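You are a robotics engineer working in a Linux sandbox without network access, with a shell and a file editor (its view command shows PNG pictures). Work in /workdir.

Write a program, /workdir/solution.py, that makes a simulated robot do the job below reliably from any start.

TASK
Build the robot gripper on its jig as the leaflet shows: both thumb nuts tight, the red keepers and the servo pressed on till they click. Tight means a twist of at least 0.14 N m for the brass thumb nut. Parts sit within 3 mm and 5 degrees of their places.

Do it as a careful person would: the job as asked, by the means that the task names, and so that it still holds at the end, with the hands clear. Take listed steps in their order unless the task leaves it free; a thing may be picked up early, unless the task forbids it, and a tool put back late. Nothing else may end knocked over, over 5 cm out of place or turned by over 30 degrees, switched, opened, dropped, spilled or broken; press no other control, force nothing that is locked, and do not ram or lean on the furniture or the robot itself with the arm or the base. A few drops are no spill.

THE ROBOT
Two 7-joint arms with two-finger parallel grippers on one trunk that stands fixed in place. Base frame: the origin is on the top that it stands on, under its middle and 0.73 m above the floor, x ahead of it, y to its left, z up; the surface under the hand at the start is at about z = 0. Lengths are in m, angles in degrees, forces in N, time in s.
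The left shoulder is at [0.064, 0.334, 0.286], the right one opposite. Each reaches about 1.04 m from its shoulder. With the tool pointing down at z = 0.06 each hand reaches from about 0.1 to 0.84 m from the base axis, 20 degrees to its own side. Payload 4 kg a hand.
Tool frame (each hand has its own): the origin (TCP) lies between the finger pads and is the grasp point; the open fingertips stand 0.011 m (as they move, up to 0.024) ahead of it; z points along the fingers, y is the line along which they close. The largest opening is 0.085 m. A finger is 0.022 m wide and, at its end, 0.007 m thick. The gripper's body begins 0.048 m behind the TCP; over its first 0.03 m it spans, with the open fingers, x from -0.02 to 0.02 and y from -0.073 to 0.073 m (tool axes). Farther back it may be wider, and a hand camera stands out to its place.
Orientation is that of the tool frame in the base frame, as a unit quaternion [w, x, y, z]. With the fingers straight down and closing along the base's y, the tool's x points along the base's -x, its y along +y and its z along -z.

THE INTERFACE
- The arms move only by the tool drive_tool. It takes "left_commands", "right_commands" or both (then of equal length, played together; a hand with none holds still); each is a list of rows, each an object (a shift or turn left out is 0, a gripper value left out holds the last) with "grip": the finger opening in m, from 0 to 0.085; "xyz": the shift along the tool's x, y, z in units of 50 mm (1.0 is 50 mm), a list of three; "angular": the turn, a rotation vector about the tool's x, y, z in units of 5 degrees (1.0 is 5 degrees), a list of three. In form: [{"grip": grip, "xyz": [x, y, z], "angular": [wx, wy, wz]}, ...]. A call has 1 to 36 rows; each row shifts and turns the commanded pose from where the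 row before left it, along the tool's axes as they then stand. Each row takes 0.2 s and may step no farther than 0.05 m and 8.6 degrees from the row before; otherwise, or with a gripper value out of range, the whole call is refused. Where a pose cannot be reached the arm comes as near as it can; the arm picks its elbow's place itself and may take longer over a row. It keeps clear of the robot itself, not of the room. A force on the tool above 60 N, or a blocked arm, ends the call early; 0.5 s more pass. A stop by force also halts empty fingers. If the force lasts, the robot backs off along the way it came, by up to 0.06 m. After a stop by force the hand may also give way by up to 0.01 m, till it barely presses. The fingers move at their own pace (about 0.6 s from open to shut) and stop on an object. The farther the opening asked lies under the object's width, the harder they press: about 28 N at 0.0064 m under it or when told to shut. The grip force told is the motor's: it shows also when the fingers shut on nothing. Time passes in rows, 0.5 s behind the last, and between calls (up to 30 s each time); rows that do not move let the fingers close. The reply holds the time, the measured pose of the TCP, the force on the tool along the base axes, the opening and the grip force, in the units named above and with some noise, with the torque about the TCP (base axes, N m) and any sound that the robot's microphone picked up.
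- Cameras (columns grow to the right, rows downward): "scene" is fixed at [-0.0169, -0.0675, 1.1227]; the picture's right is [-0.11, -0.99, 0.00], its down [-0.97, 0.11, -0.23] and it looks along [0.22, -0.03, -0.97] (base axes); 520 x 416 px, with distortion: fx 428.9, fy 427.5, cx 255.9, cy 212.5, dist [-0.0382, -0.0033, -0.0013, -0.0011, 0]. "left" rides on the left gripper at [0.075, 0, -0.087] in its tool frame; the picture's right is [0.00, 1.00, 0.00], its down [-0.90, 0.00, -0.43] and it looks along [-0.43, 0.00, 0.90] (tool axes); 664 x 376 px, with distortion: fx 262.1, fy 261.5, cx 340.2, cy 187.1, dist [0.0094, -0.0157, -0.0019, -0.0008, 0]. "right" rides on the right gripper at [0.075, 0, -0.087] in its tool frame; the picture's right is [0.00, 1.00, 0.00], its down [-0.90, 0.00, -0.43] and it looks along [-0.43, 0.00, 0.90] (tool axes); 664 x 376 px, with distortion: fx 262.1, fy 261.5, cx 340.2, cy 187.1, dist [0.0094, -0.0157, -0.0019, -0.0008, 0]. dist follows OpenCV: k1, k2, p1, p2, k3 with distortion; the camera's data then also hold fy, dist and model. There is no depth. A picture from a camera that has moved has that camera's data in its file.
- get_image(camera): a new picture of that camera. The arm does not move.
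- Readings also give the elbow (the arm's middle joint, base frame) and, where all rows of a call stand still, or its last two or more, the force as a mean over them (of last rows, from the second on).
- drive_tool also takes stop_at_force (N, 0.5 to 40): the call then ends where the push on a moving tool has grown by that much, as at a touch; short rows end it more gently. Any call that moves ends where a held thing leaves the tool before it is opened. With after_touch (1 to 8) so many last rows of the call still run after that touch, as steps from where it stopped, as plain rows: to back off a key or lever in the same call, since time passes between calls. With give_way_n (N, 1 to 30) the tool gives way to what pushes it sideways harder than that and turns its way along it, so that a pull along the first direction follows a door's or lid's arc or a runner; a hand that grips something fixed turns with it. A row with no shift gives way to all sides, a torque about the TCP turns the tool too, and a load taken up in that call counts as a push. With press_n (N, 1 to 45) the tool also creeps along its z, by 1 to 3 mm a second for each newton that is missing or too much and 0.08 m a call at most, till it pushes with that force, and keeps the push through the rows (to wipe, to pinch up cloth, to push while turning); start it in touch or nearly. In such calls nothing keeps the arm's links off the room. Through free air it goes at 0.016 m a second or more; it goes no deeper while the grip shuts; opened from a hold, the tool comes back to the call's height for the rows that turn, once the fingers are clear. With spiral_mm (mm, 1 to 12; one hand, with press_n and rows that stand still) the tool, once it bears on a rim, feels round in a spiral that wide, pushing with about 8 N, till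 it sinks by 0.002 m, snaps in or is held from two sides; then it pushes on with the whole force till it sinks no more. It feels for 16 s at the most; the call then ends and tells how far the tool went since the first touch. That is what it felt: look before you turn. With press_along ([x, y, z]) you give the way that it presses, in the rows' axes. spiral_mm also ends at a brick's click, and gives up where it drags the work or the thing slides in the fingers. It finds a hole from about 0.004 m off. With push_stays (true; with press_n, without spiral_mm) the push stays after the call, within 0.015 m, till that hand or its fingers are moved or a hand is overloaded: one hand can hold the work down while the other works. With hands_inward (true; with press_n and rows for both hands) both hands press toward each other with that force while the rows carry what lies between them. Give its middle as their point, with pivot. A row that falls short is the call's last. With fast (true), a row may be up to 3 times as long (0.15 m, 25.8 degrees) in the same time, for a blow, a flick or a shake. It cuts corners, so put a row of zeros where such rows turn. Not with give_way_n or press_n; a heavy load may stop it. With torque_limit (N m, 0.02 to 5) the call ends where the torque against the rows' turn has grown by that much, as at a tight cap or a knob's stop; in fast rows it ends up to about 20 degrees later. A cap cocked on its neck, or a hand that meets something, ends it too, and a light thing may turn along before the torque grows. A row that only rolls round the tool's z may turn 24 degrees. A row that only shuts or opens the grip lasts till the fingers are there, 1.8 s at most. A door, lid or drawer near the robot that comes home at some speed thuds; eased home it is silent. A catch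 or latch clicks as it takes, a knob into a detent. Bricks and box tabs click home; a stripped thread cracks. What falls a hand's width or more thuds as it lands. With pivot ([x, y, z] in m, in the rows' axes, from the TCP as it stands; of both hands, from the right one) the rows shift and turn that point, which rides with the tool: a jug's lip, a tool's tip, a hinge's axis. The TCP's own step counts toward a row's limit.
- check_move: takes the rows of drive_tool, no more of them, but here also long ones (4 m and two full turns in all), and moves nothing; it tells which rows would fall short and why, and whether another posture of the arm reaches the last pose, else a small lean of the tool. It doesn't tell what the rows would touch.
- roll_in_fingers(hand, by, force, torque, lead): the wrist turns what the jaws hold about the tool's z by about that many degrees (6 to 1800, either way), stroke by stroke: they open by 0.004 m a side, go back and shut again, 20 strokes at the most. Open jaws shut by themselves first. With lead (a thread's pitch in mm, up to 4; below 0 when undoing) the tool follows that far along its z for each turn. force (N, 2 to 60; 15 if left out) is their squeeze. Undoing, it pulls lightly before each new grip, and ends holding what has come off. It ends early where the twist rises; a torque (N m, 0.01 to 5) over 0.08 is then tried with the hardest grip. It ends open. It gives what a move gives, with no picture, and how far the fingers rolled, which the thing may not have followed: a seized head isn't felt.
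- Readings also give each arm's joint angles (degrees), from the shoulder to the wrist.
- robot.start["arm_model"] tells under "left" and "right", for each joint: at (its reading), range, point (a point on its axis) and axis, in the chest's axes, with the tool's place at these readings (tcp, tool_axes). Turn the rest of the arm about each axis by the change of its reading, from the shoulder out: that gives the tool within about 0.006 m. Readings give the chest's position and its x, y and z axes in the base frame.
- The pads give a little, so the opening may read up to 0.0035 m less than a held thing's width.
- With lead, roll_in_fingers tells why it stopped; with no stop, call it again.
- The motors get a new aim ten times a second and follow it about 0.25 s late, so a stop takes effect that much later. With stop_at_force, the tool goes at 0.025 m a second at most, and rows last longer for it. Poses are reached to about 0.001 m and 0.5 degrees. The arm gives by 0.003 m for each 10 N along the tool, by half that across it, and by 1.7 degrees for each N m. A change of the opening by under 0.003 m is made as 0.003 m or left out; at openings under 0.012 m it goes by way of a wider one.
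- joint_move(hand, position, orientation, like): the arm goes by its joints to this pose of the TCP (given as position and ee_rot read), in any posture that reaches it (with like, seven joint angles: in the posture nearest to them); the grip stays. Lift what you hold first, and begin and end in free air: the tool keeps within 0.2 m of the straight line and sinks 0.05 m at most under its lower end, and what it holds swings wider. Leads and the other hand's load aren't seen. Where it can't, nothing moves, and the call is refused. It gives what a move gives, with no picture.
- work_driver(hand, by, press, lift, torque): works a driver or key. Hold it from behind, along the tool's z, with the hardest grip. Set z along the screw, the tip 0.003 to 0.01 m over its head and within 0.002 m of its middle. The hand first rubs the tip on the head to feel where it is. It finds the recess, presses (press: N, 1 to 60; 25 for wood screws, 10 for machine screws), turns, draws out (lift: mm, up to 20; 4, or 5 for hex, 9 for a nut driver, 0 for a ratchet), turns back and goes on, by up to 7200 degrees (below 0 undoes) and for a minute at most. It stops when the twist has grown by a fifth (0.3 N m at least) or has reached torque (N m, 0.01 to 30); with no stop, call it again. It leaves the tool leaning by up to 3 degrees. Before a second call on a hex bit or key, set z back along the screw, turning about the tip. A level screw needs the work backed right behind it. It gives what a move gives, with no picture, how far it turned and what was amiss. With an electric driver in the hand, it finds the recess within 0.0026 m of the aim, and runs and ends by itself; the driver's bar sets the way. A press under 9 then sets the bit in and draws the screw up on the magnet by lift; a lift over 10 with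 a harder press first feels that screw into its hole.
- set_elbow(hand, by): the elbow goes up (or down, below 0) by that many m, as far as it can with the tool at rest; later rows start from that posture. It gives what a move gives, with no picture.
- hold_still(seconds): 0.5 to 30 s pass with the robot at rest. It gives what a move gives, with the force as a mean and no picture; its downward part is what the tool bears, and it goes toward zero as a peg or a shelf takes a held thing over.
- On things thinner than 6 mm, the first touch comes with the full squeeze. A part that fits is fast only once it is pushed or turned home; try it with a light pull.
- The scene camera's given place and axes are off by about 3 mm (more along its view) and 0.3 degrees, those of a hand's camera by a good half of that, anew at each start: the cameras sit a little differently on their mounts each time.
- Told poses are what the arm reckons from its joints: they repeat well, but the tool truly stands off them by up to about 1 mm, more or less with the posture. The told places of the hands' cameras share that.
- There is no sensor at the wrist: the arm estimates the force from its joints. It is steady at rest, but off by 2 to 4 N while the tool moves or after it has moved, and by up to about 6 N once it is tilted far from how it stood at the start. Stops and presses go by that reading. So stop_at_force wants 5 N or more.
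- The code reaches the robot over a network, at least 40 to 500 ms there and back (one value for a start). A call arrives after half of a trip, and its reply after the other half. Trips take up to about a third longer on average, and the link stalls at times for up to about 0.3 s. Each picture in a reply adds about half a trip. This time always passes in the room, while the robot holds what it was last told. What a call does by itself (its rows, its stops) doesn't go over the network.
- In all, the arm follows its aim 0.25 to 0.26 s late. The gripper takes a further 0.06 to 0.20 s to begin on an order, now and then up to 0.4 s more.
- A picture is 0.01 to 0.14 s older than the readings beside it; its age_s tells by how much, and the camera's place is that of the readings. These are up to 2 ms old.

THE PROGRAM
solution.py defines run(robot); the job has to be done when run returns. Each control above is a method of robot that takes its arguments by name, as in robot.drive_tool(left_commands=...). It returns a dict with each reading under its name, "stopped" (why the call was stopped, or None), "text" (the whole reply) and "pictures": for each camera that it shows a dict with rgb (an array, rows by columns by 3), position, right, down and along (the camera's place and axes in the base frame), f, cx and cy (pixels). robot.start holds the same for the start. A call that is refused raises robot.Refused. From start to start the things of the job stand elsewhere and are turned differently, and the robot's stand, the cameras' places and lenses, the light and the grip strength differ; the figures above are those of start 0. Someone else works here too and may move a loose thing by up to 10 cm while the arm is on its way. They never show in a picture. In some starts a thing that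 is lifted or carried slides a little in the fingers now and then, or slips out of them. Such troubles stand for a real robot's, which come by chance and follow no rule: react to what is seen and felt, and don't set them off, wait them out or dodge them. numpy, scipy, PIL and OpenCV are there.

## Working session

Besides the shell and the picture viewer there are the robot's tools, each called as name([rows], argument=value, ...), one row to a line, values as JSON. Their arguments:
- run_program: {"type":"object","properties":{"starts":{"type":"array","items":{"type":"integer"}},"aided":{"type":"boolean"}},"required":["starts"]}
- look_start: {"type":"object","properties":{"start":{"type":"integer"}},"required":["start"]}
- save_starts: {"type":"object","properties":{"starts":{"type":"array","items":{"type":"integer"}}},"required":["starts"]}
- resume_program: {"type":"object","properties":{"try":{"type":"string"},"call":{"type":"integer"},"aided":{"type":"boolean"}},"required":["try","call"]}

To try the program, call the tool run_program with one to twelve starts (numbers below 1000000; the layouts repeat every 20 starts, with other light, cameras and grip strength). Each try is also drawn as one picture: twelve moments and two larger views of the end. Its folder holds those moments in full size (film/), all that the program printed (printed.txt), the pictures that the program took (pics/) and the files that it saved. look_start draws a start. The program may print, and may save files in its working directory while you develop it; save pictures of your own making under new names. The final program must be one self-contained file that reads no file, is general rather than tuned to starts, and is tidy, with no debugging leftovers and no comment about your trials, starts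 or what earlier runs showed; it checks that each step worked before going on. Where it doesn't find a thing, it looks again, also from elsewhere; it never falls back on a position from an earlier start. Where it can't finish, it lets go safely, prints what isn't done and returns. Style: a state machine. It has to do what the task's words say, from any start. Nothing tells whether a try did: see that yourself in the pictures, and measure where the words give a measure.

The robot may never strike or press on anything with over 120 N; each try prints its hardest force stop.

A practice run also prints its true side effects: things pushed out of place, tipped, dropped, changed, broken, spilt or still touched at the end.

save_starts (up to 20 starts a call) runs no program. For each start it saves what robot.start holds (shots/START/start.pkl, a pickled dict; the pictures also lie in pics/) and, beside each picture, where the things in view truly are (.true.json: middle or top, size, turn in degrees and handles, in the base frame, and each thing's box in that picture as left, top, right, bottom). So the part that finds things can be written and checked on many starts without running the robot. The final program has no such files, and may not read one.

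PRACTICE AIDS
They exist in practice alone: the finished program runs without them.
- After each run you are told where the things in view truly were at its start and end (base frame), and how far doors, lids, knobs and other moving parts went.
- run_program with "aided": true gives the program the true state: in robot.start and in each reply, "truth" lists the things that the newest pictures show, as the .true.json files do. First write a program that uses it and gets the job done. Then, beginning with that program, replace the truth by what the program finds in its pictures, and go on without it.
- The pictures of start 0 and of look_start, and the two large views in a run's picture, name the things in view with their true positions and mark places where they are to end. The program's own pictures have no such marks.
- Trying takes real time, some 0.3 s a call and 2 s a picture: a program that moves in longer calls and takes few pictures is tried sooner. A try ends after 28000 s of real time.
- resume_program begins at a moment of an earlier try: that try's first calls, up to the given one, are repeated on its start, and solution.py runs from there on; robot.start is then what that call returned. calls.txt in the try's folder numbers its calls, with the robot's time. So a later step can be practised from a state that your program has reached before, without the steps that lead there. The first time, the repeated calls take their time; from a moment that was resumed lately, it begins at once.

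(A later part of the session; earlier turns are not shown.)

```bash
cd /workdir; cat src/c2_kinds.py src/g_workplace.py
```

```text
class Kind:
    """A sort of part: its shape, the marks that give it away, and how it may lie and be held.

    A mark is the colour of a patch and its radius.
    A grip is a point, the line along which the jaws close there, and a cost.
    `entry` is how far above its seat the part first meets a pin, and `standing` how far above it
    the part comes to rest before it is pressed or screwed home. It fits its seat in so many `ways`.
    The `reversal` is the turn that is easily overlooked in a picture. A key is a small feature
    that gives it away; on a `plain` part nothing does, since its top and underside look alike.
    A `boxy` part can also stand on its ends.
    """

    def __init__(self, name, solids, marks, grips, entry, ways=1, fixing="set", key=None, boxy=False):
        self.name, self.shape, self.grips, self.entry, self.fixing = name, Shape(solids), grips, entry, fixing
        self.marks, self.key = {TINTS.index(tint): radius for tint, radius in marks.items()}, key
        self.round, self.standing = fixing == "screw", {"set": 0.0, "press": 1.5, "screw": 6.0}[fixing]
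        self.likenesses, self.plain = [flat_pose(0, 0, 0, 360 * i / ways) for i in range(ways)], ways == 2
        self.reversal = turned(np.eye(4), turn(Z if ways == 1 else X, 180), (solids[0].z0 + solids[0].z1) / 2 * Z)
        self.axes = [Z, Y, X] if boxy else [Z, Y]
        self.ups = self.axes + ([] if self.plain else [-Z] if self.round else [-axis for axis in self.axes])
        self.lean = bearing((self.shape.high - self.shape.low)[::-1]) / 2

    def facing(self, frame, direction=Z):
        """Of the poses that look just like this one, the one whose top comes nearest to a direction."""
        return frame @ self.reversal if self.plain and frame[:3, 2] @ direction < 0 else frame


def across(y, z, places, yaw=90, cost=0.0):
    """Grips along a part; the farther from the first place, the dearer."""
    return [(np.array([x, y, z], float), turn(Z, yaw) @ X, cost + abs(x - places[0]) / 8) for x in places]


def flatwise(y, z, places):
    """Grips on the top and the underside, for a part that lies on its side."""
    return [(point, Z, cost) for point, _, cost in across(y, z, places, cost=6)]


def leaflet_steps():
    """The parts in the order of the leaflet, each with its seat in the jig's frame."""
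    palm = Kind("palm plate", palm_solids(), {"bright": 78, "white": 78}, across(0, 6, (0, -15, 15, -30, 30)), 8)
    link = Kind("orange link", bar_solids(CRANK, 6.25, "orange"), {"orange": 32},
                across(0, 4.5, (0, -7, 7, -14, 14, -21, 21, -28, 28)) + across(0, 4.5, [0], 0, 6)
                + flatwise(0, 4.5, (0, -15, 15)), 17.5, 2)
    keeper = Kind("red keeper", bar_solids(PIN_SPAN, 7.5, "red"), {"red": 25},
                  across(0, 4.5, (0, -6, 6, -12, 12, -18, 18)) + across(0, 4.5, [0], 0, 6)
                  + flatwise(0, 4.5, (0, -12, 12)), 8.5, 2, "press")
    stub = Kind("wrist stub", stub_solids(), {"white": 45, "metal": 64}, across(0, 4.75, (-48, -37, -60, -25, -104)), 30)
    cover = Kind("cover plate", cover_solids(), {"bright": 78, "white": 78},
                 across(0, 4, (-24, -37, -50)) + across(3.4, 4, [23], cost=2), 20.5)
    nut = Kind("thumb nut", nut_solids(), {"brass": 15},
               [across(0, 8.5, [0], yaw)[0] for yaw in range(0, 180, 15)] + flatwise(0, 7, [0]),
               12.5, 24, "screw", Shape([Solid(circle(0, 0, 7), 0, 3.2, "brass")], spacing=0.7))
    servo = Kind("servo", servo_solids(), {"black": 32, "blue": 20, "white": 15},
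                 across(0, 26, (0, -8, 8)) + across(0, 25, [0], 0, 6) + flatwise(0, 18, [-6]), 7.5,
                 fixing="press", key=Shape(servo_solids()[-1:], spacing=0.7), boxy=True)
    fingers, gears = {}, {}
    for side, tint, teeth, first in ((-1, "blue", 6, 88.85), (1, "yellow", 5, 170)):
        grips = (across(-1.3 * side, 6, [43], 90 - 5 * side) + across(0, 6, [17], cost=3)
                 + across(0, 21, [PIN_SPAN / 2], 0, 8) + flatwise(-1.3 * side, 6, [47]))
        fingers[side] = Kind(f"{tint}-dot finger", finger_solids(side, tint), {"bright": 56, "white": 56}, grips, 8)
        gears[side] = Kind(f"{tint} gear arm", gear_solids(teeth, first, tint, side > 0), {tint: 40},
                           across(0, 4.5, (27, 33, 40, 48)) + across(0, 4.5, [19], 0, 8) + flatwise(0, 4.5, (0, 27)), 17.5)
    return ([(palm, flat_pose(PALM_X, 0, 0, 0))]
            + [(fingers[side], finger_seat(side)) for side in (-1, 1)]
            + [(link, flat_pose(PALM_X + 50, 9 * side, 12, side * CRANK_YAW) @ pose((CRANK / 2, 0, 0)))
               for side in (-1, 1)]
            + [(gears[side], flat_pose(PALM_X + 22, 16 * side, 12, side * CRANK_YAW)) for side in (-1, 1)]
            + [(stub, flat_pose(PALM_X, 0, 12, 0))]
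            + [(keeper, finger_seat(side) @ pose((PIN_SPAN / 2, 0, 21))) for side in (-1, 1)]
            + [(cover, flat_pose(PALM_X, 0, 21.5, 0))]
            + [(nut, flat_pose(PALM_X + x, y, 29.5, 0)) for x, y in STUDS]
            + [(servo, flat_pose(PALM_X + 22, 6, 29.5, 90))])


class Body:
    """A thing in the room, with its pose where that is known."""

    def __init__(self, shape, frame=None):
        self.shape, self.pose = shape, frame

    @property
    def cloud(self):
        return apply(self.pose, self.shape.cloud)

    @property
    def centre(self):
        return apply(self.pose, self.shape.centre)


class Part(Body):
    """A part of the kit: `mounted` on its pins, `driven` home by a click or a twist, `fixed` once that is seen."""

    def __init__(self, kind, seat):
        super().__init__(kind.shape)
        self.kind, self.seat, self.former, self.places_left = kind, seat, None, []
        self.mounted = self.driven = self.fixed = self.just_lost = False

    def lose(self):
        self.former, self.pose, self.just_lost = self.pose, None, True

    def found_at(self, frame):
        """Takes on a measured pose. Where that leaves open which face is the top, it has toppled the way it went."""
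        former = self.former if self.pose is None else self.pose
        top, way = former[:3, 2], apply(frame, self.shape.centre) - apply(former, self.shape.centre)
        self.pose = self.kind.facing(frame, top + 0.5 * np.cross(unit(np.cross(Z, way)), top))
        self.just_lost = False

    def rise_over(self, seat):
        """How high the part stands over a seat; infinite unless it is in line with it."""
        if self.pose is None:
            return np.inf
        offset = self.centre - apply(seat, self.shape.centre)
        twists = [gap(self.pose @ likeness, seat)[1] for likeness in self.kind.likenesses]
        twist = tilt(self.pose) if self.kind.round else min(twists)
        return offset[2] if np.hypot(*offset[:2]) < 3 and twist < 5 else np.inf


# ---------------------------------------------------------------- the workplace

class Workplace:
    """What is known of the table and of everything on it."""
    SURE, FAIR = 0.52, 0.33

    def __init__(self, shoulders):
        self.parts = [Part(kind, seat) for kind, seat in leaflet_steps()]
        self.jig = Body(Shape(jig_solids(), 1, 2))
        self.trays, self.rests = Body(Shape(tray_solids(), 2, 3)), Body(Shape(rest_solids(), 1, 3))
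        self.leaflet = Body(Shape(leaflet_solids(), 6, 12))
        posts = [Solid(circle(x, y, 55), 0, z + 60, "grey") for x, y, z in shoulders]
        self.trunk = Body(Shape(posts + [Solid(circle(0, 0, 58), 0, 600, "grey")], 8, 12), np.eye(4))
        self.table, self.walls = None, Body(None)

    def next_part(self):
        return next((part for part in self.parts if not part.fixed), None)

    def loose(self):
        return [part for part in self.parts if part.pose is not None and not part.mounted]

    def missing(self):
        return [part for part in self.parts if part.pose is None]

    def lacks(self, kind):
        return [part for part in self.missing() if part.kind is kind]

    def bodies(self, but=()):
        bodies = [self.jig, self.trays, self.rests, self.leaflet, self.trunk, self.walls] + self.parts
        return [body for body in bodies if body.pose is not None and body not in but]

    def cloud(self, but=(), near=None):
        """Points on all that the hand may not touch; low ones only where they lie near a point."""
        points = np.vstack([body.cloud for body in self.bodies(but)])
        points = points[points[:, 2] > 1]
        if near is not None:
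            points = points[np.linalg.norm(points[:, :2] - near[:2], axis=1) < np.clip(5 * points[:, 2], 130, 400)]
        return points

    def screens(self, point, but=()):
        """The bodies that may hide something at this point from a camera."""
        return [body for body in self.parts + [self.rests, self.leaflet] if body.pose is not None and body not in but
                and np.linalg.norm(body.centre - point) < body.shape.radius + 70]

    def neighbours(self, body, within, but):
        """The loose parts that lie within some distance of a body, as seen from above, the nearest first."""
        outline = cKDTree(body.cloud[:, :2])
        distances = {part: outline.query(part.cloud[:, :2], distance_upper_bound=within)[0].min()
                     for part in self.loose() if part is not but}
        return sorted((part for part in distances if distances[part] < within), key=distances.get)

    def find_bench(self, views):
        """Finds the jig with its trays, the leaflet and the wall, and calibrates the cameras on the way."""
        table, plates = TableMap(views), jig_solids()[:1] + tray_solids()
        found = table.locate([plate.rings[0] for plate in plates])
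        if found is None:
            return False
        bench = Body(Shape(jig_solids() + tray_solids(), 2, 3))
        bench.pose = Fit(bench.shape, shifted(found, 8 * Z), views, slack=(9, 9, 1e-3, 1e-3, 1e-3, 3),
                         reaches=(12, 8, 5, 3)).pose
        if min(calibrate(bench, views), calibrate(bench, views)) < 4:
            return False
        self.jig.pose = self.trays.pose = self.rests.pose = bench.pose
        self.table, self.walls = table, table.walls()
        found = table.locate([rectangle(-96, 96, -210, 210)])
        if found is not None:
            guess = found @ flat_pose(0, 0, 0, 0 if found[:3, 0] @ found[:3, 3] > 0 else 180) @ pose((-96, 0, 0))
            self.leaflet.pose = Fit(self.leaflet.shape, guess, views, slack=(4, 4, 1e-3, 1e-3, 1e-3, 1)).pose
        return True

    def find_parts(self, views):
        """Looks for the missing parts in what the known ones leave unexplained."""
        kinds, doubtful = dict.fromkeys(part.kind for part in self.missing()), []
        for upright in (True, False):
            for kind in kinds:
                patches = [blob for view in views if self.lacks(kind)
                           for blob in blobs(kind, view, self.unexplained(view)) if self.on_table(blob[2])]
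                for _, view, middle, radius in sorted(patches, key=lambda blob: blob[0])[:30]:
                    if self.lacks(kind) and all(np.linalg.norm(part.centre - middle) > 12 for part in self.loose()):
                        ups = kind.ups[:1] if upright else kind.ups[1:]
                        fit = sighting(kind, views, view, middle, radius, ups, self.screens(middle))
                        if fit and fit.score > self.SURE and tilt(kind.facing(fit.pose)) < 50:
                            self.claim(kind, fit)
                        elif fit and fit.score > self.FAIR:
                            doubtful.append((tilt(kind.facing(fit.pose)) / 2000 - fit.score, kind, fit))
        for _, kind, fit in sorted(doubtful, key=lambda item: item[0]):
            self.claim(kind, fit)

    def unexplained(self, view):
        hulls = [body.cloud for body in self.parts + [self.leaflet] if body.pose is not None]
        hulls += [np.vstack([np.insert(post.rings[0], 2, z, 1) for z in (0, 0.6 * view.eye[2, 3])])
                  for post in self.trunk.shape.solids]
        return view.open & ndimage.binary_erosion(view.beside(hulls), iterations=2)

    def on_table(self, point):
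        return np.all((point[:2] > self.table.spots.min(0)[:2]) & (point[:2] < self.table.spots.max(0)[:2]))

    def claim(self, kind, fit):
        """Gives a missing part the pose of a fit, unless no part could lie there. A new one comes from its rest."""
        shape, rests = kind.shape, self.rests.cloud
        inner = apply(fit.pose, shape.face_points[:200] - 2 * shape.face_normals[:200])
        taken = any(body.shape.contains(apply(inverse(body.pose), inner)).mean() > 0.1
                    for body in self.screens(inner.mean(0)))
        lacking = self.lacks(kind)
        if lacking and not taken and fit.in_sight > 0.5 and -6 < apply(fit.pose, shape.corners)[:, 2].min() < 65:
            if lacking[0].former is None:
                lacking[0].former = pose(rests[np.linalg.norm(rests - inner.mean(0), axis=1).argmin()])
            lacking[0].found_at(self.rested(keyed(kind, fit)).pose)
            lacking[0].score = fit.score  # DEV

    def rested(self, fit):
        """The part of a fit laid level on what is under it, where it can stand so and that suits the pictures."""
        shape, centre = fit.shape, apply(fit.pose, fit.shape.centre)
        up = max(np.vstack([fit.pose[:3, :3].T, -fit.pose[:3, :3].T]), key=lambda axis: axis[2])
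        level = turned(fit.pose, turn_between(up, Z), centre)
        points = apply(level, shape.face_points)
        sole = points[points[:, 2] < points[:, 2].min() + 0.3]
        if cv2.pointPolygonTest(cv2.convexHull(np.float32(sole[:, :2])), centre[:2], True) < -1.5:
            return fit
        under = apply(inverse(self.jig.pose), sole)[:, :2]
        floor = max([body.pose[2, 3] + solid.z1 for body in (self.jig, self.trays, self.rests)
                     for solid in body.shape.solids if solid.covers(under).mean() > 0.2], default=0)
        sight = centre - np.mean([view.eye[:3, 3] for view in fit.views], axis=0)
        level = shifted(level, sight / sight[2] * (floor - points[:, 2].min()))
        props = np.vstack([body.cloud for body in (self.jig, self.trays, *fit.others)])
        propped = cKDTree(props[props[:, 2] > floor + 1.5]).query(apply(fit.pose, shape.cloud))[0].min() < 3.5
        if np.abs(apply(level, shape.corners) - apply(fit.pose, shape.corners)).max() < 3 + 120 / shape.radius:
            flat = Fit(shape, level, fit.views, fit.others, (5, 5, 1e-3, 1e-3, 1e-3, 5), None, (4, 3, 2, 1.5), 300)
            if flat.score > fit.score - (0.04 if propped else 0.1):
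                return flat
        return fit

    def refit(self, part, views):
        """Measures a part anew in close views; it counts as missing if they do not show it there."""
        fit = Fit(part.shape, part.pose, views, self.screens(part.centre, [part]), (6, 6, 6, 20, 20, 20),
                  reaches=(12, 8, 5, 3, 2, 1.5))
        fit = polished(part.kind, fit)
        part.score = fit.score  # DEV
        if fit.score > 0.42 and fit.in_sight > 0.5:
            part.found_at(self.rested(keyed(part.kind, fit)).pose)
        else:
            part.lose()

    def refit_seated(self, part, seat, view):
        """Measures how high and how level a part stands on its pins; tells whether the view shows it there."""
        part.pose = shifted(seat, (0 if part.driven else part.kind.standing) * Z)
        fit = Fit(part.shape, part.pose, [view], self.screens(part.centre, [part]), (0.3, 0.3, 5, 3, 3, 0.5),
                  reaches=(12, 8, 5, 3, 2, 1.5))
        log('inspect', part.kind.name, fit.score, apply(fit.pose, part.shape.centre) - apply(seat, part.shape.centre), turn_vector(fit.pose[:3, :3] @ seat[:3, :3].T), true_of(part))  # DEV
        part.pose = keyed(part.kind, fit).pose
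        return fit.score > 0.42 and part.rise_over(seat) < part.kind.standing + SEATED

    def refresh(self, views, but=()):
        """Forgets the loose parts that the views show to be gone from their places."""
        for part in self.loose():
            near = best_views(part.shape, part.pose, views)
            if part not in but and near and near[0].scale_at(part.centre) > 0.7:
                fit = Fit(part.shape, part.pose, near, self.screens(part.centre, [part]), (3, 3, 3, 3, 3, 3), most=200)
                if fit.in_sight > 0.75 and fit.score < 0.25:
                    log('gone', part.kind.name, part.centre, fit.score, fit.in_sight)  # DEV
                    part.lose()

    def jig_in(self, view):
        """The jig's pose as one close view shows it, which takes in the arm's small error at that place."""
        fit = Fit(self.assembly(), self.jig.pose, [view], self.loose(), (2, 2, 1.5, 0.1, 0.1, 0.3), most=2500)
        log('  jig', fit.edges, fit.pose[:3, 3] - self.jig.pose[:3, 3], turn_vector(fit.pose[:3, :3] @ self.jig.pose[:3, :3].T))  # DEV
        return fit.pose

    def assembly(self):
        """The jig with what is mounted on it, as one shape."""
        solids = jig_solids()
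        for part in self.parts:
            if part.fixed:
                solids += [solid.moved(part.seat) for solid in part.shape.solids]
        return Shape(solids, 0.8, 2)
```

```bash
cd /workdir; cat src/e_search.py src/f_arm.py
```

```text
# ---------------------------------------------------------------- finding things

class TableMap:
    """A map of where any of the views shows the bare green table."""
    CELL, CORNER, SIZE = 4.0, np.array([-100.0, -1000.0]), (250, 500)

    def __init__(self, views):
        cells = np.mgrid[:self.SIZE[0], :self.SIZE[1]].reshape(2, -1).T
        points = np.insert(self.CORNER + cells * self.CELL, 2, 4, 1)
        green = np.full(len(points), -1.0)
        for view in views:
            seen = view.shows(points)
            green[seen] = np.maximum(green[seen], view.tint_at(TINTS.index("green"), view.project(points[seen])))
        self.covered = np.where(green < 0, 0, 1 - 2 * green).reshape(self.SIZE).astype(np.float32)
        self.bare = ndimage.binary_opening(self.covered < -0.5, iterations=2)
        self.spots = points[self.bare.ravel()] * [1, 1, 0]

    def cells(self, points):
        cells = np.round((points[..., :2] - self.CORNER) / self.CELL).astype(int)
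        return tuple(np.moveaxis(np.clip(cells, 0, np.subtract(self.SIZE, 1)), -1, 0))

    def distances(self, points):
        """How far each cell lies from the nearest of these points, as seen from above."""
        free = np.ones(self.SIZE, bool)
        free[self.cells(points)] = False
        return ndimage.distance_transform_edt(free) * self.CELL

    def walls(self):
        """The bounds of the space over the table: its far edge, and a hand's width past its ends."""
        far, right, left = self.spots[:, 0].max(), self.spots[:, 1].min() - 130, self.spots[:, 1].max() + 130
        outlines = [rectangle(far - 10, far, right, left)] + [rectangle(-250, far, y, y + 10) for y in (right - 10, left)]
        return Body(Shape([Solid(outline, 0, 600, "grey") for outline in outlines], 10, 25), np.eye(4))

    def drawn(self, outlines, frame, corner, size):
        mask = np.zeros(size, np.uint8)
        for outline in outlines:
            cells = (apply(frame, np.insert(outline, 2, 0, 1))[:, :2] - corner) / self.CELL
            cv2.fillPoly(mask, [np.round(cells[:, ::-1]).astype(np.int32)], 1)
        return mask

    def locate(self, outlines):
        """The pose at which these outlines cover the table with green all round them."""
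        half = int(np.linalg.norm(np.vstack(outlines), axis=1).max() / self.CELL) + 8
        best = (0.0, None)
        for yaw in range(0, 360, 3):
            inside = self.drawn(outlines, flat_pose(0, 0, 0, yaw), -half * self.CELL, (2 * half + 1,) * 2)
            ring = cv2.dilate(inside, np.ones((9, 9))) - inside
            scores = cv2.filter2D(self.covered, -1, inside / inside.sum() - ring / ring.sum(),
                                  borderType=cv2.BORDER_CONSTANT)
            if scores.max() > best[0]:
                x, y = self.CORNER + self.CELL * np.array(np.unravel_index(scores.argmax(), self.SIZE))
                best = (scores.max(), flat_pose(x, y, 0, yaw))
        if best[0] < 1.0:
            return None
        self.covered[self.drawn(outlines, best[1], self.CORNER, self.SIZE) > 0] = 0
        return best[1]


def calibrate(jig, views, others=()):
    """Finds how each camera sits on its mount, such that all views agree on one level jig."""
    hands = list({view.hand.side: view.hand for view in views}.values())
    fits = [Fit(jig.shape, jig.pose, [view], others, (4, 4, 4, 1, 1, 1), most=1500) for view in views]
    fits = [fit for fit in fits if fit.edges > 0.35 and fit.in_sight > 0.25]
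    arm_play = np.diag(np.square([0.4, 0.4, 0.4, 0.1, 0.1, 0.1]))
    weights = [np.linalg.cholesky(np.linalg.inv(np.linalg.inv(fit.certainty) + arm_play)).T for fit in fits]

    def unpack(values):
        errors = [pose(v[:3], turn(v[3:], np.linalg.norm(v[3:]))) for v in values[3:].reshape(-1, 6)]
        return jig.pose @ flat_pose(values[0], values[1], 0, values[2]), errors

    def misfit(values):
        frame, errors = unpack(values)
        terms = [values[:3] / 20, values[3:] / np.tile([3, 3, 3, 0.25, 0.25, 0.25], len(hands))]
        for fit, weight in zip(fits, weights):
            view = fit.views[0]
            seen = view.told @ errors[hands.index(view.hand)] @ inverse(view.eye) @ fit.pose
            terms.append(weight @ np.append(seen[:3, 3] - frame[:3, 3], turn_vector(seen[:3, :3] @ frame[:3, :3].T)))
        return np.concatenate(terms)

    jig.pose, errors = unpack(least_squares(misfit, np.zeros(3 + 6 * len(hands))).x)
    for hand, error in zip(hands, errors):
        hand.camera_error = error
    return len(fits)


def blobs(kind, view, unexplained):
    """The patches of a kind's colour in a view, each as how odd its size is, the view, its middle and radius."""
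    for tint, usual in kind.marks.items():
        mask = ((view.maps[tint] > 127) & unexplained).astype(np.uint8)
        _, _, stats, middles = cv2.connectedComponentsWithStats(cv2.morphologyEx(mask, cv2.MORPH_OPEN, None))
        for (_, _, width, height, area), middle in zip(stats[1:], view.on_level(middles, 15)[1:]):
            scale = view.scale_at(middle)
            radius = np.hypot(width, height) / 2 / scale
            if area / scale ** 2 > 50 + kind.shape.radius and radius < 160 and scale > 0.5:
                yield abs(np.log(radius / usual)), view, middle, radius


def template(shape, frame, view):
    """Probes for a shape at a pose: the layer of the search maps, the pixel and the weight of each."""
    eye = apply(inverse(frame), view.eye[:3, 3])
    edges, faces = slice(0, 260), slice(0, 90)
    rays = eye - shape.points[edges]
    first, second = np.sum(shape.first[edges] * rays, 1) > 0, np.sum(shape.second[edges] * rays, 1) > 0
    rim = np.flatnonzero(first != (second & ~shape.paint[edges]))
    front = np.flatnonzero(np.sum(shape.face_normals[faces] * unit(eye - shape.face_points[faces]), 1) > 0.5)
    points = np.vstack([shape.points[rim], shape.points[rim] + shape.steps[rim], shape.face_points[front]])
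    start, end, inside = np.split(view.project(apply(frame, points)), [len(rim), 2 * len(rim)])
    along = end - start
    slant = np.round(np.arctan2(along[:, 0], -along[:, 1]) * SLANTS / np.pi).astype(int) % SLANTS
    lengths = np.linalg.norm(along, axis=1)
    order = np.argsort(np.append(rim / edges.stop, front / faces.stop))
    return (np.append(len(TINTS) + slant, shape.face_tint[front])[order],
            np.round(np.vstack([start, inside])).astype(int)[order],
            np.append(0.65 * lengths / lengths.sum(), np.full(len(front), 0.35 / max(len(front), 1)))[order])


def placements(kind, view, up, middle, spread):
    """The poses, with `up` upward and within `spread` of a point, whose outline suits a view best."""
    shape = kind.shape
    spins = 1 if kind.round and abs(up[2]) > 0.99 else int(12 + 1.1 * shape.radius)
    centre = view.on_level(view.project(middle), 6 - ((shape.corners - shape.centre) @ up).min())[0]
    grid = np.mgrid[-spread:spread + 1:2.5, -spread:spread + 1:2.5].reshape(2, -1).T
    grid = np.round(view.scale_at(centre) * grid[np.linalg.norm(grid, axis=1) <= spread]).astype(int)
    maps, frames, merits = view.search_maps(), [], np.zeros(spins)
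    for i in range(spins):
        rot = turn(Z, 360 * i / spins) @ lying(up)
        frame = pose(centre - rot @ shape.centre, rot)
        layers, pixels, weights = template(shape, frame, view)
        offsets = grid
        for count in (24, len(layers)):
            columns = np.clip(pixels[:count, 0] + offsets[:, :1], 0, view.size[0] - 1)
            rows = np.clip(pixels[:count, 1] + offsets[:, 1:], 0, view.size[1] - 1)
            scores = maps[layers[:count], rows, columns] @ weights[:count]
            offsets = offsets[np.argsort(-scores)[:40]]
        frames.append((frame, view.project(centre) + offsets[0]))
        merits[i] = scores.max() / 255
    peaks = np.flatnonzero((merits >= ndimage.maximum_filter1d(merits, spins // 6 + 1, mode="wrap")) & (merits > 0.45))
    return [shifted(frames[i][0], view.on_level(frames[i][1], centre[2])[0] - centre)
            for i in peaks[np.argsort(-merits[peaks])][:3]]


def best_views(shape, frame, views, most=4):
    points = apply(frame, shape.face_points[:30])
    worth = np.array([view.shows(points).mean() * view.scale_at(points.mean(0)) for view in views])
    return [views[i] for i in np.argsort(-worth)[:most] if worth[i] > 0.35 * worth.max()]


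def best_fit(kind, fits):
    """The fit above the table with the most evidence; a plain underside suits too easily and counts for less."""
    def merit(fit):
        lowest = apply(fit.pose, kind.shape.corners)[:, 2].min()
        return fit.evidence * (0.93 if tilt(kind.facing(fit.pose)) > 135 else 1) * (0.3 + 0.7 * ramp(lowest, -12, -3))

    return max(fits, key=merit, default=None)


def polished(kind, fit):
    """A fit, or a better one with the part rolled about its length."""
    def again(rot, **options):
        start = turned(fit.pose, rot, apply(fit.pose, kind.shape.centre))
        return Fit(kind.shape, start, fit.views, fit.others, most=300, **options)

    rolls = (-35, -15, 15, 35, 90, -90, 180)
    lines = (X, Y) if kind.round else (fit.pose[:3, 0],)
    fit = best_fit(kind, [fit] + [again(turn(line, roll)) for line in lines for roll in rolls])
    return best_fit(kind, [fit, again(np.eye(3), reaches=(3, 2, 1.5))])


def keyed(kind, fit):
    """The fit, reversed if the part's key speaks for that."""
    def support(frame):
        key = Fit(kind.key, frame, fit.views, [*fit.others, Body(kind.shape, frame)],
                  (0.5, 0.5, 0.5, 0.01, 0.01, 0.01), reaches=[2])
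        return (key.edges - 0.45) * key.length

    if kind.key:
        fit.pose = max(fit.pose, fit.pose @ kind.reversal, key=support)
    return fit


def sighting(kind, views, view, middle, radius, ups, others):
    """The best fit of a kind of part to a patch of colour in one of the views."""
    shape, fits = kind.shape, []
    spread = min(12 + abs(radius - shape.radius), 70)
    for up in ups:
        for frame in placements(kind, view, up, middle, spread):
            reaches = view.scale_at(middle) * np.array([5, 4, 3])
            first = Fit(shape, frame, [view], others, (8, 8, 8, 15, 15, 15), None, reaches, 200)
            if first.score > 0.12:
                fits.append(Fit(shape, first.pose, best_views(shape, first.pose, views), others, most=300))
    fit = best_fit(kind, fits)
    return polished(kind, fit) if fit and fit.score > 0.27 else None


def held_fit(kind, expected, view, others):
    """How a part lies between the jaws: about as expected, unless the picture clearly shows that it has slid."""
    tool = view.tool

    def fit(start, slack, reaches):
        return Fit(kind.shape, start, [view], others, slack, tool[:3, :3], reaches, 900)

    near = fit(expected, (2, 2, 1, 2, 2, 3), (7, 5, 3, 2, 1.5, 1.5))
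    starts = [turned(expected, turn(tool[:3, 1], swing), apply(tool, (0, 0, 18))) for swing in (0, -12, 12)]
    far = max((fit(start, (6, 3, 5, 6, 15, 6), (14, 10, 7, 5, 3, 2, 1.5)) for start in starts),
              key=lambda found: found.score)
    log('  near', near.score, 'far', far.score, gap(near.pose, far.pose, kind.shape.centre))  # DEV
    return far if far.score > near.score + 0.15 else near


# ---------------------------------------------------------------- the arms

class Interrupted(Exception):
    """A move ended early, or fell short, where that was not meant to happen."""


class NoWay(Interrupted):
    """A move was not begun, since the arm cannot get there or not without touching something."""


class Arm:
    """One arm with its hand and camera."""
    UPPER_ARM, FOREARM, HAND = 421.0, 314.0, 309.5
    NEWTONS_PER_MM, EASY_ROLL = 2.4, 60

    def __init__(self, robot, side, readings):
        self.robot, self.side, self.readings = robot, side, readings
        self.sign = 1 if side == "left" else -1
        points = robot.start["arm_model"][side]["point"]
        self.shoulder = 1000 * np.add(robot.start["chest position"], [*points[0][:2], points[1][2]])
        self.camera_error, self.easing, self.clicked = np.eye(4), [], False

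    def read(self, name):
        return np.array(self.readings[f"{self.side}_{name}"], float)

    @property
    def tool(self):
        return pose(1000 * self.read("position"), Rotation.from_quat(np.roll(self.read("ee_rot"), -1)).as_matrix())

    @property
    def opening(self):
        return float(np.clip(1000 * self.read("opening"), 0, WIDEST))

    @property
    def grips(self):
        return self.opening > 2 and self.read("gripper_force") > 3

    def call(self, control, **arguments):
        reply = getattr(self.robot, control)(**arguments)
        self.readings.update(reply)
        self.clicked |= any(sound in str(reply.get("heard")) for sound in ("snap", "click"))
        return reply

    def look(self):
        return View(self.robot.get_image(camera=self.side)["pictures"][self.side], self)

    def handy(self, points, within):
        """Whether points lie so near the middle of the arm's reach."""
        return np.abs(np.linalg.norm((points - self.shoulder)[..., :2], axis=-1) - 475) < within

    def links(self, position, direction):
        """The upper arm and the forearm, with the elbow up, for a tool at this place."""
        span = position - self.HAND * direction - self.shoulder
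        reach, along = np.clip(np.linalg.norm(span), 150, self.UPPER_ARM + self.FOREARM - 1), unit(span)
        out = (self.UPPER_ARM ** 2 - self.FOREARM ** 2 + reach ** 2) / (2 * reach)
        upper = along * out + unit(Z - along * along[2]) * np.sqrt(self.UPPER_ARM ** 2 - out ** 2)
        return upper, span - upper

    def roll(self, tool):
        """The angle of the last joint."""
        hinge = unit(np.cross(self.links(tool[:3, 3], tool[:3, 2])[1], tool[:3, 2]))
        return -bearing((-hinge @ tool[:3, 1], hinge @ tool[:3, 0]))

    def wound(self):
        """The present roll, counted on past half a turn where the last joint has gone there."""
        joint = self.sign * self.read("joint angles")[6]
        return joint + wrap(self.roll(self.tool) - joint)

    def with_roll(self, position, direction, roll):
        y = -turn(direction, roll) @ unit(np.cross(self.links(position, direction)[1], direction))
        return pose(position, np.column_stack([np.cross(y, direction), y, direction]))

    def strain(self, tool):
        """Zero for an easy pose, more toward the ends of the joints, infinite beyond them."""
        upper, fore = self.links(tool[:3, 3], tool[:3, 2])
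        reach, bend = np.linalg.norm(upper + fore), angle(fore, tool[:3, 2])
        spare = np.array([(reach - 249) / 40, (715 - reach) / 60, (112 - bend) / 10, (bend - 12) / 10,
                          (166 - abs(self.roll(tool))) / 40])
        return np.inf if spare.min() < 0 else 3 * float(np.sum(np.maximum(1 - spare, 0) ** 2))

    def arc(self, start, goal, step, tucks):
        """Poses that swing the wrist round the shoulder and roll the hand the way its joint allows.

        `tucks` tells for either end whether to go by way of an upright hand at a middling reach.
        """
        def polar(tool):
            span = tool[:3, 3] - self.HAND * tool[:3, 2] - self.shoulder
            return np.array([np.hypot(*span[:2]), bearing(span), tool[2, 3], self.roll(tool), *tool[:3, 2]])

        first, last = polar(start), polar(goal)
        first[3] = self.wound()
        tucked = [np.array([np.clip(end[0], 300, 380), *end[1:4], *-Z]) for end in itertools.compress((first, last), tucks)]
        stations, path = [first], []
        for a, b in zip([first] + tucked, tucked + [last]):
            out, swing, rise, roll = (b - a)[:4]
            length = np.linalg.norm([out, np.radians(swing) * max(a[0], b[0]), rise])
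            count = int(max(length, 6 * np.hypot(roll - swing, angle(a[4:], b[4:]))) / step) + 1
            stations += list(np.linspace(a, b, count + 1)[1:])
        for radius, heading, height, roll, *direction in stations:
            position = self.shoulder + turn(Z, heading) @ X * radius + self.HAND * unit(direction)
            path.append(self.with_roll(np.append(position[:2], height), unit(direction), roll))
        return path

    def rows(self, path, step, swing=8.4):
        rows, now = [], self.tool
        for goal in path:
            start, count = now, int(max(np.divide(gap(now, goal), (step, swing)))) + 1
            for i in range(1, count + 1):
                change, now = inverse(now) @ blend(start, goal, i / count), blend(start, goal, i / count)
                rows.append({"xyz": (change[:3, 3] / 50).tolist(),
                             "angular": (turn_vector(change[:3, :3]) / 5).tolist()})
        return rows

    def drive(self, rows, **limits):
        """Plays rows, after taking off any push that the last move has left on."""
        rows, self.easing = self.easing + rows, []
        for first in range(0, len(rows), 36):
            reply = self.call("drive_tool", **{f"{self.side}_commands": rows[first:first + 36]}, **limits)
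            if reply["stopped"]:
                break
        return reply

    def can_follow(self, path):
        corners = [path[i] for i in np.unique(np.linspace(0, len(path) - 1, 30).round().astype(int))]
        reply = self.robot.check_move(**{f"{self.side}_commands": self.rows(corners, 2000, 360)})
        return "fall short" not in reply["text"]

    def raise_elbow(self):
        """Tells whether the elbow has gone anywhere."""
        before = self.read("elbow")
        self.call("set_elbow", hand=self.side, by=0.3)
        return np.linalg.norm(self.read("elbow") - before) > 0.01

    def move(self, *path, step=49, opening=None):
        """Goes through free air along these poses, after setting the jaws if an opening is given."""
        jaws = [] if opening is None or abs(opening - self.opening) < 1 else [{"grip": opening / 1000}]
        reply = self.drive(jaws + self.rows(path, step) + [{}])
        if reply["stopped"] or (path and max(gap(self.tool, path[-1])) > 8):
            raise Interrupted(reply["stopped"] or "the arm fell short")

    def settle(self, goal, point=(0, 0, 20)):
        """Goes to a pose close by, and corrects for as long as that brings the tool nearer."""
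        for _ in range(3):
            self.move(goal, step=20)
            distance, twist = gap(self.tool, goal, point)
            if distance < 0.35 and twist < 0.4:
                break

    def feel(self, goal, force, step=5):
        """Goes slowly toward a pose, till something pushes back; tells how far short it stopped."""
        way = unit(goal[:3, 3] - self.tool[:3, 3])
        stopped = self.drive(self.rows([goal], step), stop_at_force=force)["stopped"]
        short = float(way @ (goal[:3, 3] - self.tool[:3, 3]))
        if short > 1 and not stopped:
            self.easing = self.rows([shifted(self.tool, -short * way)], 20) + [{}]
        return short

    def push(self, force, rows, **options):
        """Plays rows while pressing straight down."""
        reply = self.drive(rows, press_n=force, press_along=(-self.tool[2, :3]).tolist(), **options)
        self.easing = self.rows([shifted(self.tool, force / self.NEWTONS_PER_MM * Z)], 20) + [{}]
        return reply

    def grip(self, opening):
        self.drive([{"grip": opening / 1000}, {}])

    def parking(self):
        position = self.shoulder * [1, 1, 0] + turn(Z, 56 * self.sign) @ [330, 0, 260]
        return self.with_roll(position, -Z, np.clip(self.wound(), -130, 130))

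    def contorted(self):
        """Whether the shoulder or the wrist has flipped, or the elbow leans farther than the roll draws it."""
        tool, joints = self.tool, self.read("joint angles")
        upper, fore = self.links(tool[:3, 3], tool[:3, 2])
        axis, elbow = unit(upper + fore), 1000 * self.read("elbow") - self.shoulder
        lean = bearing((np.cross(axis, upper) @ np.cross(axis, elbow), np.cross(upper, elbow) @ axis))
        return (abs(joints[0] + self.sign * bearing(axis)) > 100 or joints[5] < 0
                or abs(lean + 0.3 * (self.wound() - self.sign * self.EASY_ROLL)) > 38)

    def poise(self, roll):
        """A pose high in free air, where the hand swings little as the arm changes its posture."""
        direction = unit(X - 2 * Z)
        return self.with_roll(self.shoulder + (290, 0, 230) + self.HAND * direction, direction, roll)

    def straighten(self):
        """Goes from one poise to another, by the joints and into the posture with the elbow up."""
        goal = self.poise(self.sign * self.EASY_ROLL)
        self.call("joint_move", hand=self.side, position=(goal[:3, 3] / 1000).tolist(),
                  orientation=np.roll(Rotation.from_matrix(goal[:3, :3]).as_quat(), 1).tolist(),
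                  like=[0, 5, 0, 120, 0, 28, self.EASY_ROLL])
```

```bash
cd /workdir; cat src/h_planner.py; grep -n "def nut_solids" -A12 src/c1_parts.py; cat dev/build.py dev/fk.sh dev/fl.sh
```

```text
# ---------------------------------------------------------------- planning

RELEASE_GAP = 2.5
CROWDED = 70
TOO_DEAR = 100
FIRM_BITE, FAIR_BITE, SCANT_BITE = 4.5, 3.0, 0.7
APPROACH_GAPS = ((6.0, 0.0), (3.5, 1.0), (2.2, 4.0))


def backed(tool, by=60):
    """A pose drawn back along the fingers; the hand comes and goes that way."""
    return tool @ pose((0, 0, -by))


class Hold:
    """A way to have a part between the jaws: the tool's pose in the part's frame, fingertips at the grip."""

    def __init__(self, kind, point, y, z, cost):
        self.kind, self.cost, self.tips = kind, cost, pose(point, np.column_stack([np.cross(y, z), y, z]))

    def contact(self):
        """The width between the pads, its middle, and the depth from which both pads touch."""
        shape = self.kind.shape
        x, y, z = apply(inverse(self.tips), np.vstack([shape.face_points, shape.points])).T
        between = (np.abs(x) < 11) & (np.abs(y) < WIDEST / 2) & (z < 4) & (z > -34)
        y, z = y[between], z[between]
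        return np.ptp(y), (y.max() + y.min()) / 2, max(z[y > y.max() - 0.5].min(), z[y < y.min() + 0.5].min())

    @property
    def width(self):
        return self.contact[0]

    def tool(self, depth=0.0):
        return self.tips @ pose((0, self.contact[1], depth - fingertip(min(self.width, WIDEST))))

    def room(self, frame, play, cloud):
        """How deep the fingers can go round the part at this pose, with this play on each side."""
        if self.width + 2 * play > WIDEST:
            return -np.inf
        boxes = gripper_boxes(self.width + 2 * play, self.width + 1)
        return min(headroom(frame @ self.tool(), padded(boxes, 1.3), cloud),
                   headroom(shifted(frame @ self.tool(), 500 * Z), boxes, apply(frame, self.kind.shape.cloud) + 500 * Z))


def square_holds(kind):
    """Holds from above with the pads flat on the part, fit for mounting it."""
    for point, line, cost in kind.grips:
        for y, pitch in itertools.product((line, -line), (0,) if kind.round else (0, -10, 10, -20, 20)):
            if cost < 5:
                yield Hold(kind, point, y, turn(y, pitch) @ -Z, cost + abs(pitch) / 4)


def any_holds(kind, up):
    """Holds of all sorts on a part that lies with `up` upward, good enough for moving it."""
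    for point, line, cost in kind.grips:
        for y in (line, -line):
            slope, x = 90 - angle(y, up), unit(np.cross(y, up))
            rises = {slope if abs(slope - rise) < 6 else rise for rise in (slope, 0, -12, 12)} if abs(slope) < 55 else ()
            for rise, pitch, aside in itertools.product(rises, range(-60, 61, 10), (0, -6, 6)):
                closing = turn(x, rise - slope) @ y
                z = turn(closing, pitch) @ turn(x, rise) @ -up
                yield Hold(kind, point + aside * np.cross(closing, z), closing, z,
                           cost + abs(pitch) / 15 + abs(slope - rise) / 5 + abs(aside) / 8)


class Plan:
    """Which arm takes a part how, and the pose that the part is to get."""

    def __init__(self, arm, part, hold, depth, play, target, mounting, cost):
        self.arm, self.part, self.target, self.mounting, self.cost = arm, part, target, mounting, cost
        self.hold, self.width, self.opening = hold.tool(depth), hold.width, hold.width + 2 * play
        self.origin, self.misses = part.pose, 0

    @property
    def pick(self):
        return self.part.pose @ self.hold


class Planner:
    """Finds holds, free places and paths that keep the hand clear of everything."""

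    def __init__(self, place, arms):
        self.place, self.arms, self.failures = place, arms, []

    def burden(self, arm, tool):
        """The cost of an arm's pose; it grows near the rest of the robot and where things have gone wrong before."""
        cost = arm.strain(tool) / 2
        if np.isfinite(cost):
            cost += arm.strain(backed(tool)) / 2
            wrist = apply(tool, (0, 0, -arm.HAND))[:2]
            cost += max(0, 260 - np.hypot(*wrist), 290 - np.hypot(*(wrist - arm.shoulder[:2] * [1, -1]))) / 15
            cost += 4 * sum(other is arm and np.linalg.norm((tool - failed)[:3, 3]) < 12 and gap(tool, failed)[1] < 14
                            for other, failed in self.failures)
        return cost

    def effort(self, arm, tool):
        """The cost of bringing an arm to a pose."""
        cost = self.burden(arm, tool)
        if np.isfinite(cost):
            cost += gap(arm.tool, tool)[0] / 400 + abs(arm.roll(tool) - arm.roll(arm.tool)) / 150
        return cost

    def plan_for(self, part):
        """A plan to mount a part, or else to move it, or what is in its way, to a free spot."""
        place = self.place
        seated = Body(part.shape, place.jig.pose @ part.seat)
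        plan = next(filter(None, map(self.moving, place.neighbours(seated, 24, part))), None)
        if plan is None and not place.neighbours(seated, 3, part):
            plan = self.mounting(part)
        if plan is None:
            crowd = place.neighbours(seated, CROWDED, part) + place.neighbours(part, CROWDED, part)
            culprits = (other for other in crowd if self.mounting(part, [other]))
            plans = itertools.chain(map(self.moving, itertools.chain(culprits, [part], crowd)),
                                    (self.moving(other, SCANT_BITE) for other in [part] + crowd),
                                    map(self.moving, place.neighbours(seated, 2 * CROWDED, part)))
            plan = next(filter(None, plans), None)
        return plan

    @staticmethod
    def bites(hold, frame, cloud, most, least):
        """The cost, depth and play of each way to take a part such that the pads overlap it by `least` or more."""
        for play, cost in APPROACH_GAPS:
            depth = min(most, hold.room(frame, play, cloud))
            if depth >= hold.contact[2] + least:
                yield cost + 1.2 * max(0, hold.contact[2] + 7 - depth), depth, play
                if depth >= most:
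                    break

    def seat_room(self, part, hold, seat, cloud):
        turns = part.kind.likenesses[:12:2] if part.kind.round else [np.eye(4)]
        play = 4.5 if part.kind.round else RELEASE_GAP
        return min(hold.room(seat @ spin, play, cloud) for spin in turns)

    def can_mount(self, plan):
        """Whether the hand finds room at the seat with the part as it now lies between the jaws."""
        tool, boxes = plan.target @ plan.hold, gripper_boxes(plan.width + 2 * RELEASE_GAP, plan.width)
        room = headroom(tool, padded(boxes, -0.5), self.place.cloud([plan.part], tool[:3, 3]))
        log('  room', room, plan.arm.strain(tool))  # DEV
        return room > -1 and angle(tool[:3, 2], -Z) < 35

    def mounting(self, part, but=()):
        """A plan that takes a part straight to its seat, or None."""
        place, kind = self.place, part.kind
        seat = place.jig.pose @ part.seat
        here, there = place.cloud([part, *but], part.centre), place.cloud([part, *but], seat[:3, 3])
        options, best = [], None
        for hold, arm in itertools.product(square_holds(kind), self.arms):
            pick = part.pose @ hold.tool()
            cost = hold.cost + self.effort(arm, pick) if pick[2, 2] < -0.75 else np.inf
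            targets = [seat @ likeness for likeness in kind.likenesses if likeness[2, 2] > 0 and cost < np.inf]
            options += [(cost + self.burden(arm, target @ hold.tool()) * 2
                         + abs(arm.roll(target @ hold.tool()) - (60 if kind.round else arm.roll(pick))) / 150,
                         hold, arm, target) for target in targets]
        for cost, hold, arm, target in sorted(options, key=lambda option: option[0])[:200]:
            if cost >= (best.cost if best else 14):
                break
            most = min(8, hold.tips[2, 3] - 1.2, self.seat_room(part, hold, target, there))
            for extra, depth, play in self.bites(hold, part.pose, here, most, FIRM_BITE):
                if cost + extra < (best.cost if best else 14):
                    best = Plan(arm, part, hold, depth, play, target, True, cost + extra)
        return best

    def moving(self, part, bite=FAIR_BITE):
        """A plan that lays a part down on a free spot, nearer to upright if that can be done, or None."""
        options = sorted(((hold.cost + self.laying(part.kind, hold.tool(hold.contact[2] + bite), hold.width)[0], hold)
                          for hold in any_holds(part.kind, part.pose[2, :3])), key=lambda option: option[0])
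        plans = list(filter(None, (self.taking(arm, part, options, bite) for arm in self.arms)))
        for plan in plans:
            cost, plan.target = next(self.free_spots(plan), (np.inf, None))
            plan.cost += cost
        return min((plan for plan in plans if plan.cost < np.inf), key=lambda plan: plan.cost, default=None)

    def taking(self, arm, part, options, bite):
        """The best plan of one arm among these holds, which come in the order of their least possible costs."""
        here, best, limit = self.place.cloud([part], part.centre), None, TOO_DEAR
        for least, hold in options:
            effort = self.effort(arm, part.pose @ hold.tool()) if least < limit else np.inf
            for extra, depth, play in self.bites(hold, part.pose, here, 4, bite) if least + effort < limit else ():
                for less in (0, 1.5, 3):
                    cost = (hold.cost + effort + extra + 1.2 * less
                            + self.laying(part.kind, hold.tool(depth - less), hold.width)[0])
                    if cost < limit and depth - less >= hold.contact[2] + bite:
                        best, limit = Plan(arm, part, hold, depth - less, play, None, False, cost), cost
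        return best

    @staticmethod
    def laying(kind, hold, width):
        """The cost and the pose, over the origin, at which a part so held is best let go on the table."""
        boxes = padded(gripper_boxes(min(width + 2 * RELEASE_GAP, WIDEST), min(width, WIDEST)), 1)
        hand, back, options = apply(hold, box_corners(boxes)).reshape(-1, 3), -hold[:3, 2], []
        for up in (axis * np.copysign(1, axis @ back) for axis in kind.axes):
            slant = angle(up, back)
            leans = np.arange(0, min(slant, kind.lean if up[2] else min(45 - kind.lean, 12)) + 1e-3, 3)
            tops = (np.outer(np.cos(np.radians(leans)), up)
                    + np.outer(np.sin(np.radians(leans)), unit(back - up * (up @ back))))
            lowest = (kind.shape.corners @ tops.T).min(0)
            falls = np.maximum(0.3, lowest - (hand @ tops.T).min(0))
            costs = (angle(up, Z) / 3 + leans / 8 + ((slant - leans) / 30) ** 2
                     + np.where(falls <= 2.5, falls, TOO_DEAR + 4 * falls))
            options += zip(costs, tops, falls - lowest)
        cost, top, height = min(options, key=lambda option: option[0])
        return cost, pose(np.append(-lying(top)[:2] @ kind.shape.centre, height), lying(top))

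    def free_spots(self, plan):
        """Poses for a part on the bare table with their costs, the handiest first and no two alike."""
        place, table = self.place, self.place.table
        arm, part, hold, width = plan.arm, plan.part, plan.hold, plan.width
        lay = self.laying(part.kind, hold, width)[1]
        cloud, free = place.cloud([part]), table.bare.copy()
        free[table.cells(cloud)] = False
        clearance, elbow_room = ndimage.distance_transform_edt(free) * table.CELL, table.distances(cloud[cloud[:, 2] > 70])
        wanted = place.next_part()
        if wanted is not part and wanted.pose is not None:
            needed = np.vstack([wanted.cloud, apply(place.jig.pose @ wanted.seat, wanted.shape.cloud)])
            clearance = np.minimum(clearance, table.distances(needed) + 10 - CROWDED)
        spots = thinned(table.spots, 12)
        seat = apply(place.jig.pose @ part.seat, part.shape.centre)
        spots = spots[arm.handy(spots, 260) & (elbow_room[table.cells(spots)] > 100)]
        handy = np.any([other.handy(spots, 175) & other.handy(seat, 190) for other in self.arms], axis=0)
        shared = np.all([other.handy(spots, 175) for other in self.arms], axis=0) & (wanted is not part)
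        drawbacks = (np.linalg.norm(spots - part.centre, axis=1) / 150 + np.linalg.norm(spots - seat, axis=1) / 400
                     + 15 * ~handy + 1.5 * shared + np.maximum(170 - elbow_room[table.cells(spots)], 0) / 30)
        for left in part.places_left + [plan.origin] * (tilt(lay) > tilt(plan.origin) - 45):
            drawbacks += np.maximum(100 - np.linalg.norm(spots - apply(left, part.shape.centre), axis=1), 0) / 15
        footprint, options = thinned(apply(lay, part.shape.cloud) * [1, 1, 0], 6), []
        for yaw in range(0, 360, 15):
            frame = flat_pose(0, 0, 0, yaw) @ lay
            room = clearance[table.cells(spots[:, None] + footprint @ turn(Z, yaw).T)].min(1)
            costs = drawbacks + gap(frame, part.pose)[1] / 90 + np.maximum(30 - room, 0) / 6
            order = np.argsort(costs + 99 * (room < 16))[:np.sum(room >= 16)]
            for i in order[np.sort(np.unique(np.round(spots[order] / 48), axis=0, return_index=True)[1])][:80]:
                target = shifted(frame, spots[i])
                options.append((costs[i] + 2 * self.burden(arm, target @ hold), target))
        boxes, offered = gripper_boxes(min(width + 16, WIDEST), width), []
        for cost, target in sorted(options, key=lambda option: option[0]):
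            lifted = shifted(target @ hold, 500 * Z)
            if (cost < np.inf and all(max(gap(target, other)) > 55 for other in offered)
                    and headroom(lifted, padded(boxes, 4), cloud + 500 * Z) > 0
                    and headroom(lifted, padded(boxes, 20), cloud[cloud[:, 2] > 70] + 500 * Z) > 0):
                offered.append(target)
                yield cost, target

    def lookouts(self, plan):
        """Two stops (arm, pose and opening of the jaws) from which to see a part; the last is over its grip."""
        cloud, hover = self.place.cloud(near=plan.part.centre), backed(plan.pick)

        def clear(tool, opening):
            return headroom(tool, padded(gripper_boxes(opening), 6), cloud) > 8 and plan.arm.strain(tool) < 4

        opening = WIDEST if clear(hover, WIDEST) else plan.opening
        asides = sorted((hover @ pose((0, y, -20)) for y in (-65, 65)), key=lambda tool: gap(tool, plan.arm.tool)[0])
        asides += [hover @ pose((-60, 0, -30)), backed(hover)]
        tools = [tool for tool in asides if clear(tool, opening)][:1] + [hover]
        return [(plan.arm, tool, opening) for tool in tools]

    def vantages(self, point):
        """Three stops of one arm, well apart, that look down on a point and what lies round it."""
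        cloud, boxes, options, stops = self.place.cloud(), padded(gripper_boxes(WIDEST), 12), [], []
        for yaw, back, aside in itertools.product(range(0, 360, 30), range(-70, 171, 80), range(-120, 121, 60)):
            tool = pose((*point[:2], 170), tool_down(yaw)) @ pose((back, aside, 0))
            options += [(self.effort(arm, tool) + np.hypot(back - 10, aside) / 60, arm, tool) for arm in self.arms]
        for cost, arm, tool in sorted(options, key=lambda option: option[0]):
            if (cost < np.inf and len(stops) < 3 and headroom(tool, boxes, cloud) > 20
                    and all(arm is other and gap(tool, taken)[0] > 70 for other, taken, _ in stops)):
                stops.append((arm, tool, WIDEST))
        return stops

    def overhead(self, part):
        """The handiest arm and pose with the fingers straight down over a mounted part."""
        seat = self.place.jig.pose @ part.seat
        position = apply(seat, part.shape.centre * [1, 1, 0]) + (part.shape.high[2] + 46) * Z
        yaws = bearing(seat[:3, 0]) + np.arange(0, 360, 15 if part.kind.round else 90)
        options = [(arm, pose(position, tool_down(yaw))) for arm in self.arms for yaw in yaws]
        return min(options, key=lambda option: self.effort(*option))

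    def routes(self, arm, goal, opening, load):
        """Clear paths to a pose for the hand and the part in it, the lowest and most direct first, no two alike."""
        start, cloud = arm.tool, self.place.cloud([load])
        boxes = gripper_boxes(max(opening, arm.opening), min(opening, arm.opening))
        if load:
            corners = apply(inverse(start) @ load.pose, load.shape.corners)
            boxes = np.vstack([boxes, [[corners.min(0), corners.max(0)]]])
        cloud = np.vstack([thinned(cloud[cloud[:, 2] < 14], 9), cloud[cloud[:, 2] >= 14]])
        low = (0, 45, 55, 65, 80) if load or gap(start, goal)[0] < 100 else ()
        lowest = dict.fromkeys(itertools.product((False, True), repeat=2), 0)
        arc = functools.lru_cache(functools.partial(arm.arc, start, goal))
        options = itertools.product(low + (95, 115, 140, 180, 230, 280), lowest)
        for height, tucks in sorted(options, key=lambda option: option[0] + 100 * sum(option[1])):
            poses = [shifted(tool, (max(0, height - tool[2, 3]) - 4) * Z) for tool in arc(16, tucks)]
            margins = [min(1 + 2 * min(i, len(poses) - 1 - i), 9) for i in range(len(poses))]
            if height >= lowest[tucks] and all(headroom(tool, padded(boxes, margin), cloud) > 0
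                                               for tool, margin in zip(poses, margins)):
                path = [shifted(tool, max(0, height - tool[2, 3]) * Z) for tool in arc(47, tucks)]
                yield path[int(start[2, 3] >= height):] + [goal] * int(goal[2, 3] < height)
                lowest[tucks] = max(height + 60, 140)
132:def nut_solids():
133-    return [Solid(circle(0, 0, 10), 3.2, 14, "brass", bores([(0, 0)], 3.6)),
134-            Solid(circle(0, 0, 7), 0, 3.2, "brass", bores([(0, 0)], 3.6))]
135-
136-
137-def servo_solids():
138-    """The servo, with its plug last."""
139-    body = rectangle(-19.35, 19.35, -9.9, 9.9)
140-    return [Solid(body, 0, 15.8, "black"), Solid(body, 15.8, 27.2, "blue"), Solid(body, 27.2, 36.1, "metal"),
141-            Solid(rectangle(-13.2, 13.2, -5.65, 5.65), 36.1, 36.1, "white"),
142-            Solid(rectangle(-26.5, 26.5, -9, 9), 8.6, 10.1, "black"),
143-            Solid(circle(10, 0, 2.65), -3, 0, "brass"), Solid(rectangle(-23.4, -19.35, -4.1, 4.1), 28.7, 32.6, "white")]
import glob,sys,re
def source(): return ''.join(open(f).read() for f in sorted(glob.glob('/workdir/src/*.py')))
if __name__=='__main__':
    s=source(); a=sys.argv[1:]
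    if a==['final']: s=''.join(l for l in s.splitlines(True) if not l.rstrip().endswith('# DEV'))
    else:
        s+='\n'+open('/workdir/dev/trace.py').read()
        for f in a: s+='\n'+(f if '=' in f else open(f).read())+'\n'
    open('/workdir/solution.py','w').write(s)
# sh fk.sh PDROP first last
cd /workdir/dev; timeout ${4:-560} python3 - $1 $(seq $2 2 $3) < fake.py > /tmp/o0 2>&1 & timeout ${4:-560} python3 - $1 $(seq $(($2+1)) 2 $3) < fake.py > /tmp/o1 2>&1; wait; cat /tmp/o0 /tmp/o1 | grep -v ^models
grep -v "^STATE\|^closed\|^short\|room\|^PRINT\|^pressed\|^rolled" /tmp/fake$1.txt | awk '{k=$1 $2 $3 $4 $5; if(k==p && $1=="plan"){l=$0; next} if(l)print l; l=$0; p=k} END{print l}' | tail -${2:-14} | cut -c1-150
```

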